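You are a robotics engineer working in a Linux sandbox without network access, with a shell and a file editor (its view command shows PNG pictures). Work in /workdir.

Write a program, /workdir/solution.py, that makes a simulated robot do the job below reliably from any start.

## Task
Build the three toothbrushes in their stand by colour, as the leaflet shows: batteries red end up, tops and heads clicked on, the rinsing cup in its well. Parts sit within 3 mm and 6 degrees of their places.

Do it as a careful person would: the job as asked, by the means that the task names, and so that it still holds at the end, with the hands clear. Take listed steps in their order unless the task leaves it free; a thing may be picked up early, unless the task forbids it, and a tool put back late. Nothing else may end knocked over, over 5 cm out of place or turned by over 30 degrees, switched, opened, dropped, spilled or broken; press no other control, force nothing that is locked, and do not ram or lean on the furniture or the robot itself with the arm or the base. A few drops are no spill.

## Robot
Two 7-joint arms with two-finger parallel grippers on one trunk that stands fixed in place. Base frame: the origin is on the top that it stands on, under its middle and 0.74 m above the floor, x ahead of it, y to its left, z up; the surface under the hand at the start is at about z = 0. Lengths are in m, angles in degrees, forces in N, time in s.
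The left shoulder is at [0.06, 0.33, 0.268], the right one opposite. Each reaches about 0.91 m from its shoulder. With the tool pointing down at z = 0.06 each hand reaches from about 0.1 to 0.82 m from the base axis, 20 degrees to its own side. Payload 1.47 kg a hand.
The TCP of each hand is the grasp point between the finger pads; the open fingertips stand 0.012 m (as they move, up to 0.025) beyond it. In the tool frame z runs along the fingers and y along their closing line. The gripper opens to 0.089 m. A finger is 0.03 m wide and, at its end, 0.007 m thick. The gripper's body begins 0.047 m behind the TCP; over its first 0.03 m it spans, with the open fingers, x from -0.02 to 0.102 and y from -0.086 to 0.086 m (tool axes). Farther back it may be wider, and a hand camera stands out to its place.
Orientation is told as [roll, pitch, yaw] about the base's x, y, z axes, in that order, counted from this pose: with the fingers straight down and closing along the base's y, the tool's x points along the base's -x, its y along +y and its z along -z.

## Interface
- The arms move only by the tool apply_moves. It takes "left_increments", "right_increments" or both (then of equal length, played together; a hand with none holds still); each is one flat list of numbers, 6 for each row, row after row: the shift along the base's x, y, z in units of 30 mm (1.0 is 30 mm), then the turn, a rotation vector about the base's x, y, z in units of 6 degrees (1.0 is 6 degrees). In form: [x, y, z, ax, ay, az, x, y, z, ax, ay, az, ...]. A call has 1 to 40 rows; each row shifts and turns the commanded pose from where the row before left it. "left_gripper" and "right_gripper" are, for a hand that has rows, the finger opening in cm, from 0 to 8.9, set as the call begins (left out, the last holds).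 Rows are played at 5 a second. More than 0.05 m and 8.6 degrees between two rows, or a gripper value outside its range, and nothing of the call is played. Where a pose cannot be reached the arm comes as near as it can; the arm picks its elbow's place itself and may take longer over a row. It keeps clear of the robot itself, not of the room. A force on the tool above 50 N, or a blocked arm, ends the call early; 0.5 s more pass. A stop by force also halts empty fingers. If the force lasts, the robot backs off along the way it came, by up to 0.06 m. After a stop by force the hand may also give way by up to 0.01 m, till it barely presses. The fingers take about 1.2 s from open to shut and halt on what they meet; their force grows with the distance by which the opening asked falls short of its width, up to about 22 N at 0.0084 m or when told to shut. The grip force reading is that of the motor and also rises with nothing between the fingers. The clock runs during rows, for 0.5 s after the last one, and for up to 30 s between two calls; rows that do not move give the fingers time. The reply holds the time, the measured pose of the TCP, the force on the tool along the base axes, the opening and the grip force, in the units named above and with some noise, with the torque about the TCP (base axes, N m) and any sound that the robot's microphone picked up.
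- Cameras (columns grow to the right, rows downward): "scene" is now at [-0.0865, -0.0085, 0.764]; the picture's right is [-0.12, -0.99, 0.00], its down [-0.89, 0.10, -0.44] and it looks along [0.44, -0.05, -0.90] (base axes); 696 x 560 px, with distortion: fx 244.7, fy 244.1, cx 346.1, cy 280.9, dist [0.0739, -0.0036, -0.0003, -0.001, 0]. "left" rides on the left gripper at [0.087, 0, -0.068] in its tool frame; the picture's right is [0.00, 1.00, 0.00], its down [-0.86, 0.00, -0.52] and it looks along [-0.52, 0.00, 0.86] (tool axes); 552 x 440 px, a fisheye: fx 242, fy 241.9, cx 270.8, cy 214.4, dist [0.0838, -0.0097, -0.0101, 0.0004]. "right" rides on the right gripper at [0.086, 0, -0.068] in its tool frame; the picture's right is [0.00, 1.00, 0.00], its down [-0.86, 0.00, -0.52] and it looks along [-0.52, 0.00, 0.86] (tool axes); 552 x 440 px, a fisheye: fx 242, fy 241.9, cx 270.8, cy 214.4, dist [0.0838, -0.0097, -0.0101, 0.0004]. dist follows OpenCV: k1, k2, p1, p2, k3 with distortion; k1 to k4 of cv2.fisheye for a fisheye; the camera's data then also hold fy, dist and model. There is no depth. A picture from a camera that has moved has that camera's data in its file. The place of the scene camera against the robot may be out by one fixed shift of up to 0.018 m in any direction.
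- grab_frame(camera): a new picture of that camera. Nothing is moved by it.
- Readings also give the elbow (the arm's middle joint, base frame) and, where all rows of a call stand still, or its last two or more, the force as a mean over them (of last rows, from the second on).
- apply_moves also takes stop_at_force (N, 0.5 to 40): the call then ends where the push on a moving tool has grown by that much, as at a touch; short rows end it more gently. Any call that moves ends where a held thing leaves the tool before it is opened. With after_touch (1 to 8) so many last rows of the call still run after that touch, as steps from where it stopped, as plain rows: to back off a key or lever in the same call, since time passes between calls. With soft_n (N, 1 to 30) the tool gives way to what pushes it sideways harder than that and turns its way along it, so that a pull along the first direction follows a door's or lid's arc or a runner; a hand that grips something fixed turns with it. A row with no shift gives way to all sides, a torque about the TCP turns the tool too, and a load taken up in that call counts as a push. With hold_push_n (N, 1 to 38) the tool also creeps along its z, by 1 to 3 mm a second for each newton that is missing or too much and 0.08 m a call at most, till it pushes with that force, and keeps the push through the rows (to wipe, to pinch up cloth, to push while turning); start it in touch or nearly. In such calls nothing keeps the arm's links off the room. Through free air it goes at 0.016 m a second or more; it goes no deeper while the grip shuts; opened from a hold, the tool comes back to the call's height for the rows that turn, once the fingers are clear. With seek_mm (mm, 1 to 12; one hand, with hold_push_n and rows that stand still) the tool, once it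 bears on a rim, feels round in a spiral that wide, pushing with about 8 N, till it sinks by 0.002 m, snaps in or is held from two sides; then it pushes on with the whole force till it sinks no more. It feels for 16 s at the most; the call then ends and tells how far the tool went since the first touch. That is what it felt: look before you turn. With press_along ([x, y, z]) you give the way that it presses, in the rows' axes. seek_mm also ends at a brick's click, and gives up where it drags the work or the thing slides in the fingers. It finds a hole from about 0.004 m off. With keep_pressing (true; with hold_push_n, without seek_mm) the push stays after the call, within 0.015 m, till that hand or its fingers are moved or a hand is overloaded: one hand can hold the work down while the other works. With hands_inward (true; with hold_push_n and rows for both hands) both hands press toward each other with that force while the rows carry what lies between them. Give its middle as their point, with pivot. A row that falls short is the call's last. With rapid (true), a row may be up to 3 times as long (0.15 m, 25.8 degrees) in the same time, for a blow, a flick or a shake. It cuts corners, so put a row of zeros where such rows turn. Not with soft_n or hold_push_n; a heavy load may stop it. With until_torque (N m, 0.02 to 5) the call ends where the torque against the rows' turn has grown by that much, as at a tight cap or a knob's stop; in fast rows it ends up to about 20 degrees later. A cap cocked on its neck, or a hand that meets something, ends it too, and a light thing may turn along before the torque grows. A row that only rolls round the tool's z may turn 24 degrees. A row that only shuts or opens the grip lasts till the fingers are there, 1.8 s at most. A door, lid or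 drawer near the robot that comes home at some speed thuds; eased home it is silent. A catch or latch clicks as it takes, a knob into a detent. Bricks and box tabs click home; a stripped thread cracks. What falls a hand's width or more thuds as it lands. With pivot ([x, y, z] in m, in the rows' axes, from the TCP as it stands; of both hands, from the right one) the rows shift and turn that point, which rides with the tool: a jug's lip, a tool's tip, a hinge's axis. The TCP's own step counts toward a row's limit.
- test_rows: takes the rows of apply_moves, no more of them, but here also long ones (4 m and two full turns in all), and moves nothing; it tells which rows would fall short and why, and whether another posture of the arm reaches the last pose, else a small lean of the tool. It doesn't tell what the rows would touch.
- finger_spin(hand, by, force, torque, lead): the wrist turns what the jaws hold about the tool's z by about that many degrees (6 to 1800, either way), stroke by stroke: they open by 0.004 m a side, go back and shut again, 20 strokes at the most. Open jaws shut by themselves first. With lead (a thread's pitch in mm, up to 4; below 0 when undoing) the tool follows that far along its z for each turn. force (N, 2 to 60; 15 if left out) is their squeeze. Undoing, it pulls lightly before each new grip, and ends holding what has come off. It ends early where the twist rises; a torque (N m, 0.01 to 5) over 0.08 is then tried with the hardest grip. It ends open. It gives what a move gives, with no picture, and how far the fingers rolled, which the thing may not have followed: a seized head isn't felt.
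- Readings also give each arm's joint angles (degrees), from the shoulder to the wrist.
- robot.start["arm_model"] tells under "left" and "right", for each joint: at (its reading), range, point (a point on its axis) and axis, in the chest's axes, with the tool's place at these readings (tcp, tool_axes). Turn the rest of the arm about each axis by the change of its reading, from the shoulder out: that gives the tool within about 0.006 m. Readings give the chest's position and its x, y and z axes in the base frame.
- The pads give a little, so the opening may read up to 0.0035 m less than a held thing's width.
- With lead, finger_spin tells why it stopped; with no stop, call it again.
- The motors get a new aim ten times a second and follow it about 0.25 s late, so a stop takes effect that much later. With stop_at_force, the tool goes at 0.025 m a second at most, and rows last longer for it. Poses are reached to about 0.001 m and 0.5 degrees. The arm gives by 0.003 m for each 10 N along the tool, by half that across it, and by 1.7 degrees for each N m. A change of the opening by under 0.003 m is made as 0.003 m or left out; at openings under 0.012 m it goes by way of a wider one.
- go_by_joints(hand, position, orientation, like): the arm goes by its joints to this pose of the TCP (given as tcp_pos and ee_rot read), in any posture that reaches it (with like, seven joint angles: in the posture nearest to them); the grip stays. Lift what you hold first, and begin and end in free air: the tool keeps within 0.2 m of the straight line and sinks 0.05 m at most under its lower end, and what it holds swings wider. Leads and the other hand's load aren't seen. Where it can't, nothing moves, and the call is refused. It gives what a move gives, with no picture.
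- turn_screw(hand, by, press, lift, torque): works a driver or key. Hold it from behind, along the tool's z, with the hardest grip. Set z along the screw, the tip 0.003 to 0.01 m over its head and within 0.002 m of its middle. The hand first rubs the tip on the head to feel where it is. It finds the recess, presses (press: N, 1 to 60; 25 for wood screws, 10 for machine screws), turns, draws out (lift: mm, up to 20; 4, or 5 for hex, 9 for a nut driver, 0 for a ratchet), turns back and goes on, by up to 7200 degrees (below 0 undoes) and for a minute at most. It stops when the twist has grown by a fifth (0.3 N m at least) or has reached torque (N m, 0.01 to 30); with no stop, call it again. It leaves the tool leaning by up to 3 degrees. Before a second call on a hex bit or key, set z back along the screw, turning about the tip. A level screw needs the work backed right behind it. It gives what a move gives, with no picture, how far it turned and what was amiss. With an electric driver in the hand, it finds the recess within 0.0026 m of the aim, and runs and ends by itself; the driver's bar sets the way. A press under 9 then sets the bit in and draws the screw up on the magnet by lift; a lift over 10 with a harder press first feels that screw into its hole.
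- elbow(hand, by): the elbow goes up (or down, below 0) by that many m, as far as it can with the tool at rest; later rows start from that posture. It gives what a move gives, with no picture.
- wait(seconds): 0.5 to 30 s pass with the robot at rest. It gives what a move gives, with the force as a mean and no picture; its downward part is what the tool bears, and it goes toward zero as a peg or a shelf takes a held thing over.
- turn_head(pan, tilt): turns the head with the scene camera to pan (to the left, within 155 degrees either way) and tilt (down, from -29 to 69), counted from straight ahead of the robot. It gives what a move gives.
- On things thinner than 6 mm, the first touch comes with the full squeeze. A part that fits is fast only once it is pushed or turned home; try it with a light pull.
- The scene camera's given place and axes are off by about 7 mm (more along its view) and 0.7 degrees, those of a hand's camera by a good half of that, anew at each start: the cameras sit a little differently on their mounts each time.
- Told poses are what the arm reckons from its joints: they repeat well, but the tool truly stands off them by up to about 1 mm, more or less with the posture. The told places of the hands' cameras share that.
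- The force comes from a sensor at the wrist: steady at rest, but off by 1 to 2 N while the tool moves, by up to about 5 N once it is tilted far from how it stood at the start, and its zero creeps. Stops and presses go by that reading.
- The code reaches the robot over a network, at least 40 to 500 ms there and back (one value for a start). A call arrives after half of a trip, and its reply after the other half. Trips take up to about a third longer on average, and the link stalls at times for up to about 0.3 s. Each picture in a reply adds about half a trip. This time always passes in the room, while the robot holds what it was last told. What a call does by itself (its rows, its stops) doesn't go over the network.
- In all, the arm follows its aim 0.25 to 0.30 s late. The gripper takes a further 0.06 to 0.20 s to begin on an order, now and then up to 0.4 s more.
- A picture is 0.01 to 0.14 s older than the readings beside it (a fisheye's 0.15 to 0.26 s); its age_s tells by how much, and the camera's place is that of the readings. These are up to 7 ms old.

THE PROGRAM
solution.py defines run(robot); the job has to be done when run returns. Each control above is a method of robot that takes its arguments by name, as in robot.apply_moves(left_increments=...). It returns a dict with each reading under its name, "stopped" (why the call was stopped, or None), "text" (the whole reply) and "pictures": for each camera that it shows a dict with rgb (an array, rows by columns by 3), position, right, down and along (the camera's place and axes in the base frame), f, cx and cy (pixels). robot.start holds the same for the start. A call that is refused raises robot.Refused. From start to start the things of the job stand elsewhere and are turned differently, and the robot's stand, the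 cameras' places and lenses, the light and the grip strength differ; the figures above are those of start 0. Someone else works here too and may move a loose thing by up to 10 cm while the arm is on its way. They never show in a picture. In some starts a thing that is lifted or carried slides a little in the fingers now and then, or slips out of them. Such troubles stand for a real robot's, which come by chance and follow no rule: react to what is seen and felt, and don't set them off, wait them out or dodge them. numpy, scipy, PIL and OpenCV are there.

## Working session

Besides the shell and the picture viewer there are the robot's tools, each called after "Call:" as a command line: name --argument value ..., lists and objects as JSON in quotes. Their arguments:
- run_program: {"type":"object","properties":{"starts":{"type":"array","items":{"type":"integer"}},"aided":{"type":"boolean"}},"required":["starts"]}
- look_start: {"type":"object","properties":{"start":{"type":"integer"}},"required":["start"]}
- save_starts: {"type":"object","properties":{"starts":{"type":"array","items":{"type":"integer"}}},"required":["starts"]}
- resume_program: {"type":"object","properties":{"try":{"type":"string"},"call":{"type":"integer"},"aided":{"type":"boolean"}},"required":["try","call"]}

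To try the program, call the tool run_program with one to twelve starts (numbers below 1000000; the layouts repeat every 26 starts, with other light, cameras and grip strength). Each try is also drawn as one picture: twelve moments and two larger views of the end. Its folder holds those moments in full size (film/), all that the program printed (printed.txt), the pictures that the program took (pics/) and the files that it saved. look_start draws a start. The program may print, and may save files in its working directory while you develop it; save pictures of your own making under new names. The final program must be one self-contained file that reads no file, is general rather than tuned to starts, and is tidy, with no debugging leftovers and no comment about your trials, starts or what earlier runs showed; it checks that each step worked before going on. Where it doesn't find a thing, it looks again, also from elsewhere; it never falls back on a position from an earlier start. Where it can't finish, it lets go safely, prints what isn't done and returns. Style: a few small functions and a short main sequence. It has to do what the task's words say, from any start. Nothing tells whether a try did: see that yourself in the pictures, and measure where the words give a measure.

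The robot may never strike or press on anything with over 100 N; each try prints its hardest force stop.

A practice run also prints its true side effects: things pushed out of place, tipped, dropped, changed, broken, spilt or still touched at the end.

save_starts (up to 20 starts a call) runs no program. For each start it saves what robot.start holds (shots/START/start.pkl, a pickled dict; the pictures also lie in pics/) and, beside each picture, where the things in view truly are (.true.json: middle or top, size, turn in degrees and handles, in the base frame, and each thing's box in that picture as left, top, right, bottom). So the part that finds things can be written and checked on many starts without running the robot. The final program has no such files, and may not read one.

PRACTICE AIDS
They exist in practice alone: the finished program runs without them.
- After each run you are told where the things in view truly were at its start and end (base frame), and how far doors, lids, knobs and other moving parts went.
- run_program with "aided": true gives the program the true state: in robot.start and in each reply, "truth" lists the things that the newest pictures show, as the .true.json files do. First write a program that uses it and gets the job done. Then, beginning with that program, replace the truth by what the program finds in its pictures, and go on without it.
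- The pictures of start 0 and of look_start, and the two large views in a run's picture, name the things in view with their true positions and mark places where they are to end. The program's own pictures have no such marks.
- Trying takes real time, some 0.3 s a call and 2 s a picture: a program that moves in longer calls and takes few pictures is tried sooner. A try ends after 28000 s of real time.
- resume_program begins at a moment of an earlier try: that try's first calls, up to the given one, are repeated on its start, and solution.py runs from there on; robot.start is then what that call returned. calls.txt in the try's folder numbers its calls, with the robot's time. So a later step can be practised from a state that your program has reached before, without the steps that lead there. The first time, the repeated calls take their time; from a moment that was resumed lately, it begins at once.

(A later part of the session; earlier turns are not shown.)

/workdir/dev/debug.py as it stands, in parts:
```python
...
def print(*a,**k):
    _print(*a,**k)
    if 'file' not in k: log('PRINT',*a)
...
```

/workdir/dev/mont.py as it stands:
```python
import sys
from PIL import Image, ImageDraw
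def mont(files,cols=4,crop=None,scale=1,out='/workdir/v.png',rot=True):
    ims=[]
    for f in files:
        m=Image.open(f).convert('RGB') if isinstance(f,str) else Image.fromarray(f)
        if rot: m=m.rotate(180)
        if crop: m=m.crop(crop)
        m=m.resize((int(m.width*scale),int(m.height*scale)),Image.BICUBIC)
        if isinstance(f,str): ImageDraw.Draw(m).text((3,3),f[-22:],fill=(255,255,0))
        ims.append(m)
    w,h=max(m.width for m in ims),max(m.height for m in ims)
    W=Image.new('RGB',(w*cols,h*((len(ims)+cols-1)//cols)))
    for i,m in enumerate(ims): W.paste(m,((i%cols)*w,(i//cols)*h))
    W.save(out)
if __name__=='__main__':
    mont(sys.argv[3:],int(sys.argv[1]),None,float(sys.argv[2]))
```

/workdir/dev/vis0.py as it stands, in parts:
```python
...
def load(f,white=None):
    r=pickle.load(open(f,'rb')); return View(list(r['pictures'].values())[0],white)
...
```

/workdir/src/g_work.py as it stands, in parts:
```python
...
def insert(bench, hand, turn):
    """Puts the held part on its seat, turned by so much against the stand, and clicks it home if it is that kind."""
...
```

Call:
run_program --starts '[8]' --aided true

```text
start 8: the program ran to its end; ended at 80 s after 28 calls; force stops 0; side effects: none; picture: runs/020_start8/film.png
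truly, at the start (base frame, m): toothbrush stand middle [0.226, 0.132, 0.015], turned 140.0 degrees; rinsing cup middle [0.336, -0.335, 0.041], turned -132.0 degrees; blue brush grip middle [0.336, 0.304, 0.037], turned -108.0 degrees; battery middle [0.125, -0.179, 0.025], turned 115.0 degrees; pink brush grip middle [0.497, 0.326, 0.037], turned 91.0 degrees; battery middle [0.521, -0.064, 0.025], turned -38.0 degrees; green brush grip middle [0.232, 0.499, 0.037], turned -99.0 degrees; battery middle [0.406, 0.051, 0.025], turned 66.0 degrees; blue motor top middle [0.48, 0.404, 0.014], turned 138.0 degrees; blue brush head middle [0.408, -0.183, 0.054], turned -99.0 degrees; pink motor top middle [0.446, 0.233, 0.014], turned 105.0 degrees; pink brush head middle [0.4, -0.232, 0.054], turned -99.0 degrees; green motor top middle [0.361, 0.382, 0.014], turned -116.0 degrees; green brush head middle [0.416, -0.133, 0.054], turned -99.0 degrees; leaflet middle [0.66, 0.115, 0.133], turned -90.0 degrees; parts block middle [0.382, -0.179, 0.016], turned -99.0 degrees
truly, at the end (base frame, m): toothbrush stand middle [0.226, 0.132, 0.015], turned 140.0 degrees; rinsing cup middle [0.336, -0.335, 0.041], turned -132.0 degrees; blue brush grip middle [0.336, 0.304, 0.037], turned -108.0 degrees; battery middle [0.125, -0.179, 0.025], turned 115.0 degrees; pink brush grip middle [0.497, 0.326, 0.037], turned 91.0 degrees; battery middle [0.521, -0.064, 0.025], turned -38.0 degrees; green brush grip middle [0.232, 0.499, 0.037], turned -99.0 degrees; battery middle [0.406, 0.051, 0.025], turned 66.0 degrees; blue motor top middle [0.48, 0.404, 0.014], turned 138.0 degrees; blue brush head middle [0.408, -0.183, 0.054], turned -99.0 degrees; pink motor top middle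 [0.446, 0.233, 0.014], turned 105.0 degrees; pink brush head middle [0.4, -0.232, 0.054], turned -99.0 degrees; green motor top middle [0.361, 0.382, 0.014], turned -116.0 degrees; green brush head middle [0.416, -0.133, 0.054], turned -99.0 degrees
.25] dq [  44.   13.   -1.   -9.   -1.   -3. -177.] dt 4.6 qerr [ 0.8 -0.2 -0.8  0.1 -0.3 -0.2  0.3] err [ 0.1  0.1 -0.3  0.1  0.  -0. ] dev 0.02 z 0.25..0.25 []
[0.3  0.5  0.32] dq [-85. -14.   1.  -1.   0.  16.   6.] dt 2.7 qerr [ 0.   0.2 -0.1 -0.2  0.1  0.1 -0. ] err [ 0.1 -0.3 -0.1  0.2 -0.1 -0.1] dev 0.09 z 0.25..0.32 []
[ 0.21 -0.14  0.25] dq [108.  40.   0. -25.  -0. -15. 148.] dt 4.1 qerr [-11.3  -0.   11.6   0.1  -0.7  -0.1   0.6] err [ 0.  -0.5 -0.1  0.1 -0.1 -0.1] dev 0.18 z 0.25..0.32 []
[0.3  0.5  0.32] dq [ -96.  -40.  -12.   25.    1.   15. -148.] dt 4.0 qerr [ 0.1 -0.2 -0.1  0.1 -0.1 -0.1  0.1] err [ 0.5 -0.2 -0.2 -0.2  0.1 -0.1] dev 0.18 z 0.25..0.32 []
[0.55 0.   0.2 ] dq [ 69.  61.   0. -45.   0. -16. -81.] dt 2.7 qerr [-1.8 -0.   2.3  0.  -1.3  0.   0.6] err [ 0.1  0.7  0.  -0.2  0.1  0.2] dev 0.12 z 0.20..0.32 []
[0.5 0.4 0.2] dq [-56.  -7.  -2.  13.  29.  24. 184.] dt 4.7 qerr [ 1.9 -0.1 -2.3  0.   0.7  0.3 -0.6] err [ 0.2 -0.3 -0.2  0.3  0.1 -0.1] dev 0.04 z 0.19..0.20 []
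[0.5 0.4 0.2] dq [ 35. -22.   2.  36. -95. -29.  88.] dt 3.0 qerr [-5.9 -0.1  5.6  0.1  0.4 -0.5 -0.3] err [ 0.1 -0.6  0.2  0.2 -0.1  0. ] dev 0.07 z 0.16..0.20 []
[0.3 0.1 0.2] dq [   5.  -10.   -6.    9.  118.   17. -260.] dt 6.2 qerr [ 0.8  0.2 -0.9 -0.  -0.  -0.  -0. ] err [ 0.   0.2 -0.1  0.1 -0.2  0.1] dev 0.10 z 0.13..0.20 []
[0.3  0.5  0.32] dq [-48. -23.   1. -13. -52.   5.  69.] dt 2.5 qerr [ 0.3 -0.3 -0.4  0.1 -0.1 -0.2 -0.2] err [ 0.4 -0.3 -0.5 -0.1  0.3  0.2] dev 0.06 z 0.20..0.32 []
[ 0.1  -0.08  0.3 ] dq [119.  24.   0. -16.   0.  -8.  70.] dt 3.5 qerr [-2.6  0.2  2.4 -0.3  0.5  0.3 -0.4] err [ 0.8  0.6  0.1 -0.3 -0.1 -0. ] dev 0.18 z 0.30..0.32 []
[0.3  0.5  0.32] dq [-117.  -24.   -2.   16.   -0.    8.  -69.] dt 3.4 qerr [-0.1  0.2 -0.1 -0.2  0.1  0.2 -0.1] err [ 0.6 -0.7  0.   0.3 -0.1 -0.1] dev 0.18 z 0.30..0.32 []
[0.16 0.19 0.25] dq [ 91. -31.   0.  25.  -0.   6.  41.] dt 3.0 qerr [-1.  -0.3  0.5  0.2  0.6  0.1 -0.7] err [ 0.4 -0.3  0.4  0.1 -0.1 -0.1] dev 0.07 z 0.25..0.32 []
[ 0.2  -0.25  0.25] dq [ 22.  92.  -0. -79.  -1. -14.  22.] dt 3.1 qerr [-1.5  0.2  2.2 -0.3 -1.2  0.3  0.9] err [ 0.5  0.6  0.2 -0.2  0.2 -0.1] dev 0.10 z 0.25..0.34 []
[0.3  0.5  0.32] dq [-110.  -61.   -2.   54.    1.    7.  -63.] dt 3.3 qerr [ 0.  -0.2 -0.2  0.   0.1  0.  -0.2] err [ 0.7 -0.2 -0.4  0.1  0.2 -0. ] dev 0.23 z 0.25..0.33 []
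every row is in reach
every row is in reach
every row is in reach
every row is in reach
every row is in reach
every row is in reach
```

```bash
cd /workdir && cat runs/01[0-7]*/log.txt | grep 'test:' | sed 's/.*test: //; s/[0-9.]\+/N/g' | sort | uniq -c | sort -rn | head; grep -h 'test:' runs/017_start8/log.txt | head -5; grep -n 'posture\|parked' runs/017_start*/log.txt | cut -c1-150 | head -20; cat dev/t6.py dev/off.py
```

```text
    134 right hand would fall short: row N, N (row N: the arm would meet the other arm; short by N m and N degrees; another posture of the arm reaches the last pose)
     21 right hand would fall short: row N, N (row N: the arm would meet the other arm; short by N m and N degrees; no clear posture reaches the last pose from here; it 
     19 right hand would fall short: row N (row N: the arm would meet the other arm; short by N m and N degrees; no clear posture reaches the last pose from here; it does
     11 right hand would fall short: row N, N, N, N, N, N, N, N, N, N, N (row N: the arm would meet the other arm; short by N m and N degrees; no clear posture reaches
      9 right hand would fall short: row N, N, N, N (row N: the arm would meet the other arm; short by N m and N degrees; another posture of the arm reaches the last pose)
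      7 right hand would fall short: row N, N, N, N, N (row N: the arm would meet the other arm; short by N m and N degrees; no clear posture reaches the last pose from
      6 right hand would fall short: row N, N, N, N, N, N, N, N, N, N, N (row N: the arm would meet the other arm; short by N m and N degrees; no clear posture reache
      2 right hand would fall short: row N, N, N, N, N, N, N, N, N, N, N (row N: the arm would meet the other arm; short by N m and N degrees; another posture of th
      2 right hand would fall short: row N, N, N, N, N, N (row N: the arm would meet the other arm; short by N m and N degrees; no clear posture reaches the last pose fr
      2 right hand would fall short: row N, N, N (row N: the arm would meet the other arm; short by N m and N degrees; another posture of the arm reaches the last pose)
1158.0 #574    test: right hand would fall short: row 27, 28 (row 27: the arm would meet the other arm; short by 0.092 m and 0.0 degrees; no clear posture reaches the last pose from here; it 
1158.0 #575    test: right hand would fall short: row 27, 28 (row 27: the arm would meet the other arm; short by 0.092 m and 0.0 degrees; no clear posture reaches the last pose from here; it 
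1158.0 #576    test: right hand would fall short: row 27, 28 (row 27: the arm would meet the other arm; short by 0.092 m and 0.0 degrees; no clear posture reaches the last pose from here; it 
1158.0 #577    test: right hand would fall short: row 27, 28 (row 27: the arm would meet the other arm; short by 0.092 m and 0.0 degrees; no clear posture reaches the last pose from here; it 
1158.0 #578    test: right hand would fall short: row 27, 28 (row 27: the arm would meet the other arm; short by 0.092 m and 0.0 degrees; no clear posture reaches the last pose from here; it 
runs/017_start2/log.txt:8: 172.1 #91    posture left [-0.232, 0.2721, 0.2639] [ -2. -96.  63. 157.  67. 105.  48.]
runs/017_start3/log.txt:122: 962.1 #527    posture left [0.1651, 0.3291, 0.5461] [  10.   11.  -19.  145. -113.   15.  -38.]
runs/017_start3/log.txt:191:1299.4 #728   parked left [-174.   43.  152.  133.  -19.   87.  -44.]
runs/017_start4/log.txt:70: 477.6 #265    posture left [0.0841, 0.627, 0.2649] [-90.  99. 150. 123. -56. 144.  15.]
runs/017_start4/log.txt:72: 479.3 #266   parked left [-149.   56.  140.  131.  -32.   96.  -28.]
runs/017_start4/log.txt:85: 574.5 #316    posture right [-0.228, -0.2573, 0.268] [ -7. -97.  46. 157.  51. 112.  71.]
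runs/017_start5/log.txt:29: 261.6 #144    posture left [0.0082, 0.6199, 0.311] [-106.   90.  142.  126.  -52.  130.    3.]
runs/017_start5/log.txt:31: 263.6 #145   parked left [-170.   44.  150.  133.  -21.   88.  -42.]
runs/017_start5/log.txt:74: 523.6 #272   parked left [ 121.   38. -163.  134.   11.   84.  -77.]
runs/017_start6/log.txt:60: 465.6 #263   parked left [ 134.   37. -173.  134.    5.   82.  -71.]
runs/017_start8/log.txt:273: 840.9 #402   parked left [ 126.   38. -167.  134.    8.   83.  -74.]
runs/017_start8/log.txt:472:1158.0 #574    test: right hand would fall short: row 27, 28 (row 27: the arm would meet the other arm; short by 0.092 m a
runs/017_start8/log.txt:473:1158.0 #575    test: right hand would fall short: row 27, 28 (row 27: the arm would meet the other arm; short by 0.092 m a
runs/017_start8/log.txt:474:1158.0 #576    test: right hand would fall short: row 27, 28 (row 27: the arm would meet the other arm; short by 0.092 m a
runs/017_start8/log.txt:475:1158.0 #577    test: right hand would fall short: row 27, 28 (row 27: the arm would meet the other arm; short by 0.092 m a
runs/017_start8/log.txt:476:1158.0 #578    test: right hand would fall short: row 27, 28 (row 27: the arm would meet the other arm; short by 0.092 m a
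runs/017_start8/log.txt:477:1158.0 #579    test: right hand would fall short: row 27, 28 (row 27: the arm would meet the other arm; short by 0.092 m a
runs/017_start8/log.txt:478:1158.0 #580    test: right hand would fall short: row 27, 28 (row 27: the arm would meet the other arm; short by 0.092 m a
runs/017_start8/log.txt:479:1158.0 #581    test: right hand would fall short: row 29, 30 (row 29: the arm would meet the other arm; short by 0.092 m a
runs/017_start8/log.txt:480:1158.0 #582    test: right hand would fall short: row 29, 30 (row 29: the arm would meet the other arm; short by 0.091 m a
from off import *
import off
off.DEBUG_plan=lambda part,cost,hand,hold,T: print(f'   {part} {hand.side} cost {cost:.1f} tw {hand.twist(part.pose@inv(hold)):.0f} p {pitch_of(inv(hold)@np.eye(4)) if 0 else pitch_of(part.pose@inv(hold)):.0f} -> tw {hand.twist(T@inv(hold)):.0f} p {pitch_of(T@inv(hold)):.0f}',T[:2,3])
class Rb:
    Refused=KeyError
    def __init__(s,n): s.start=pickle.load(open(f'/workdir/shots/{n}/start.pkl','rb'))
    def test_rows(s,**k): return {'text':'every row is in reach'}
for s in (1,9):
    V,T=dataset(s); S=[v for v in V if v.tag=='survey']; b=Bench(Rb(s)); t=time.time()
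    b.find_fixtures(S)
    for side in('left','right'): fit([v for v in V if v.side==side],RINGS,b.stand,on_table(turn=5),reaches=(12,9,6,3,2,2),calibrate=True)
    b.find_fixtures(S); b.find_loose_parts(S); print(s,time.time()-t,yaw_of(b.block)-90,[t['yaw'] for t in T if 'block' in t['name']],[yaw_of(p.pose)-90 for p in b.parts[9:12]])
    off.take=lambda *a:None
    def sd(bench,hand,T): cur.pose=T
    off.set_down=sd
    def ins(bench,hand,T): cur.built=True
    off.insert=ins
    for cur in b.parts:
        t=time.time(); finish(b,cur); print('      %.1f s'%(time.time()-t))
import sys,pickle,glob,time,json
sys.path[:0]=['/workdir','/workdir/dev']
import numpy as np,cv2
from mont import mont
np.set_printoptions(suppress=True,linewidth=220,precision=2)
import os
exec(''.join(open(f).read() for f in sorted(glob.glob('/workdir/src/*.py'))))
SETS={int(f.split('start')[1].split('/')[0]):f for f in glob.glob('/workdir/runs/01[01]_*/views.pkl')}
def dataset(s):
    o=pickle.load(open(SETS[s],'rb')); M={'left':np.eye(4),'right':np.eye(4)}
    V=[]
    for x in o:
        v=View(x['pic'],M[x['side']]); v.side=x['side']; v.tag=x['tag']; V.append(v)
    T={}
    for x in o:
        for t in x['truth']: T[(t['name'],tuple(t['centre']))]=t
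    return V,list(T.values())
def u8(v): return np.clip(v.rgb*255,0,255).astype(np.uint8)
def classes(v):
    im=np.zeros(v.rgb.shape,np.uint8)+90
    for c,col in dict(white=(255,255,255),dark=(0,0,0),wood=(150,80,20),blue=(0,0,255),green=(0,200,0),pink=(255,100,200),red=(255,0,0),yellow=(255,255,0)).items(): im[v.mask(c)>0]=col
    return im
def overlay(v,items,scale=3,pad=30):
    im=cv2.resize(u8(v),None,fx=scale,fy=scale,interpolation=cv2.INTER_CUBIC); U=[]
    for pieces,T in items:
        for P,N in outline(pieces,inv(v.frame)@T):
            if not len(P): continue
            uv=(v.project(P)+.5)*scale-.5; U.append(uv)
            for u in uv: cv2.circle(im,(int(round(u[0])),int(round(u[1]))),1,(255,255,255),-1)
    U=np.concatenate(U); a=np.maximum(U.min(0)-pad,0).astype(int); b=(U.max(0)+pad).astype(int)
    return im[a[1]:b[1],a[0]:b[0]]
def true_stand(T):
    st=[t for t in T if 'stand' in t['name']][0]
    return pose(np.array([*st['centre'][:2],0])+pose(yaw=st['yaw'])[:3,:3]@[-.0368,.0044,0],st['yaw']+90)
from PIL import Image
class Run:
    def __init__(s,name):
        s.dir=glob.glob(f'/workdir/runs/{name}*')[0]; d=pickle.load(open(s.dir+'/record.pkl','rb')); s.rec=d['record']; s.mounts=d['mounts']; s.stand=d['stand']
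    def view(s,n):
        grabs=[int(l.split()[0]) for l in open(s.dir+'/calls.txt') if 'grab_frame' in l]
        f=glob.glob(f'{s.dir}/pics/{s.pics()[grabs.index(n)]:03d}_*.json')[0]; p=json.load(open(f)); side=f.split('_')[-1][:-5]
        p['rgb']=np.array(Image.open(f[:-5]+'.png').convert('RGB'))
        v=View(p,s.mounts[side].copy()); v.side=side; return v
    def pics(s): return sorted(int(os.path.basename(f).split('_')[0]) for f in glob.glob(s.dir+'/pics/*.json') if not os.path.basename(f).startswith('000'))
KINDS={k.name:k for k in (GRIP,BATTERY,TOP,HEAD,CUP)}
def part_of(r): return Part(KINDS[r['kind']],r['colour'],r['T'])
NAME={'grip':'brush grip','top':'motor top','head':'brush head','cup':'cup','battery':'battery'}
def true_err(part,T,truth):
    c=put(T,np.array([0,0,part.kind.length/2]))
    L=[t for t in truth if NAME[part.kind.name] in t['name'] and (part.kind in(BATTERY,CUP) or part.colour in t['name'])]
    t=min(L,key=lambda t:norm(c-t['centre'])); e=np.array(t['centre'])-c
    if part.kind is HEAD: e=e+T[:3,0]*.0025
    return e,wrapped(t['yaw']+90-yaw_of(T)),t['tilt']
```

```bash
cd /workdir && python3 - <<'E'
import sys; sys.path.insert(0,'dev')
import pickle,numpy as np
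for s in range(26):
    st=pickle.load(open(f'shots/{s}/start.pkl','rb'))
    print(s,*[f"{np.round(st[h+'_joint angles']).astype(int)} {np.round(st[h+'_tcp_pos'],2)}" for h in('left','right')],st['chest position'])
E
```

```text
0 [  77  -36  -55  130  -30   75 -143] [0.43 0.26 0.25] [  83  -28  -49  120  -22   80 -139] [ 0.42 -0.18  0.31] [-0.0, 0.0002, 0.2682]
1 [  44   -9  -15  119   -2   69 -151] [0.44 0.13 0.27] [  77  -20  -66  117  -19   72 -161] [ 0.5  -0.31  0.27] [0.0001, -0.0001, 0.268]
2 [  50  -18  -12  114   -4   83 -141] [0.38 0.11 0.35] [  75  -41  -43  126  -27   87 -139] [ 0.39 -0.25  0.32] [-0.0001, -0.0, 0.2679]
3 [  80  -57  -40  125  -34  102 -133] [0.36 0.3  0.35] [  36  -10    4  120    1   70 -141] [ 0.39 -0.06  0.28] [0.0002, -0.0001, 0.2681]
4 [  61  -24  -23  124  -10   78 -138] [0.37 0.13 0.31] [  81  -32  -48  122  -23   82 -139] [ 0.42 -0.2   0.31] [-0.0001, -0.0001, 0.2681]
5 [  43  -26  -10  125   -4   81 -145] [0.36 0.16 0.33] [ -74   51   97  110  -51   83 -144] [ 0.55 -0.33  0.22] [-0.0001, -0.0, 0.268]
6 [  37  -20  -16  133   -6   66 -156] [0.42 0.21 0.25] [  56  -22  -19  123   -7   77 -140] [ 0.37 -0.12  0.31] [-0.0001, -0.0002, 0.2681]
7 [  25    9   16   85   -3   86 -139] [0.46 0.   0.35] [-68 -26  46 128  19  72 149] [ 0.44 -0.42  0.26] [0.0001, -0.0002, 0.2682]
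8 [-69 -19  46 124  14  69 150] [0.45 0.46 0.26] [  35   13    8   96   -2   72 -137] [0.46 0.03 0.26] [0.0, 0.0001, 0.268]
9 [  68  -25  -48  116  -19   81 -154] [0.46 0.27 0.32] [  62  -27  -24  124  -11   80 -138] [ 0.36 -0.14  0.32] [0.0001, -0.0002, 0.2681]
10 [  80  -54  -42  125  -33   99 -134] [0.37 0.28 0.34] [  36   -8    5  117    1   71 -139] [ 0.39 -0.04  0.28] [0.0, -0.0002, 0.2679]
11 [  84  -42  -45  119  -29   94 -135] [0.4  0.24 0.35] [  36   -8    5  116    1   72 -140] [ 0.39 -0.04  0.29] [0.0001, 0.0001, 0.2679]
12 [  61  -22  -22  120   -8   81 -138] [0.37 0.12 0.33] [  75  -40  -43  125  -26   86 -139] [ 0.4  -0.24  0.32] [-0.0001, 0.0, 0.268]
13 [  45  -18   -8  121   -2   76 -142] [0.38 0.11 0.31] [  60  -39  -23  126  -14   90 -139] [ 0.33 -0.21  0.36] [-0.0, 0.0, 0.268]
14 [  37  -20  -16  132   -6   67 -156] [0.41 0.21 0.25] [  80  -31  -49  126  -23   76 -139] [ 0.42 -0.2   0.28] [-0.0002, 0.0003, 0.268]
15 [-57 -15  36 126  10  67 154] [0.45 0.46 0.25] [  30    8   10   93   -1   79 -140] [ 0.46 -0.    0.31] [0.0, -0.0001, 0.268]
16 [ 100  -41  -81  110  -42   80 -150] [0.54 0.34 0.25] [  52   -9  -24  122   -4   66 -150] [ 0.44 -0.13  0.25] [0.0001, -0.0001, 0.2679]
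17 [  62  -31  -24  125  -12   83 -138] [0.36 0.16 0.33] [  76  -38  -45  126  -26   84 -138] [ 0.4  -0.23  0.31] [0.0001, -0.0002, 0.2682]
18 [  38  -16   -1  118    0   78 -143] [0.38 0.09 0.32] [  73  -44  -42  128  -28   88 -139] [ 0.38 -0.26  0.32] [0.0001, 0.0, 0.2679]
19 [-43 -36  26 128  15  85 157] [0.38 0.37 0.33] [   6   21   30   86  -11   75 -142] [ 0.55 -0.04  0.26] [0.0001, -0.0001, 0.268]
20 [  38  -21  -16  125   -6   76 -155] [0.41 0.21 0.3 ] [  83  -19  -50  119  -15   75 -141] [ 0.44 -0.15  0.29] [0.0001, -0.0, 0.2681]
21 [  36  -26  -16  122   -7   83 -158] [0.4  0.24 0.34] [  82  -27  -50  124  -21   75 -139] [ 0.43 -0.18  0.28] [-0.0, 0.0001, 0.2679]
22 [  37  -25  -17  129   -7   75 -157] [0.4  0.23 0.29] [  60  -27  -22  123  -10   83 -139] [ 0.36 -0.15  0.34] [-0.0, 0.0001, 0.268]
23 [  40  -13   -2  110    0   82 -142] [0.38 0.08 0.35] [-92 -18  33 125  10  70 116] [ 0.29 -0.66  0.27] [-0.0, -0.0001, 0.268]
24 [  38  -20  -16  124   -6   75 -155] [0.42 0.2  0.3 ] [  61  -32  -24  126  -13   84 -138] [ 0.35 -0.17  0.33] [0.0, 0.0001, 0.2681]
25 [  73  -40  -44  131  -27   82 -139] [0.39 0.24 0.29] [   4   26   34   82  -15   76 -141] [ 0.57 -0.04  0.26] [0.0, -0.0002, 0.2681]
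```

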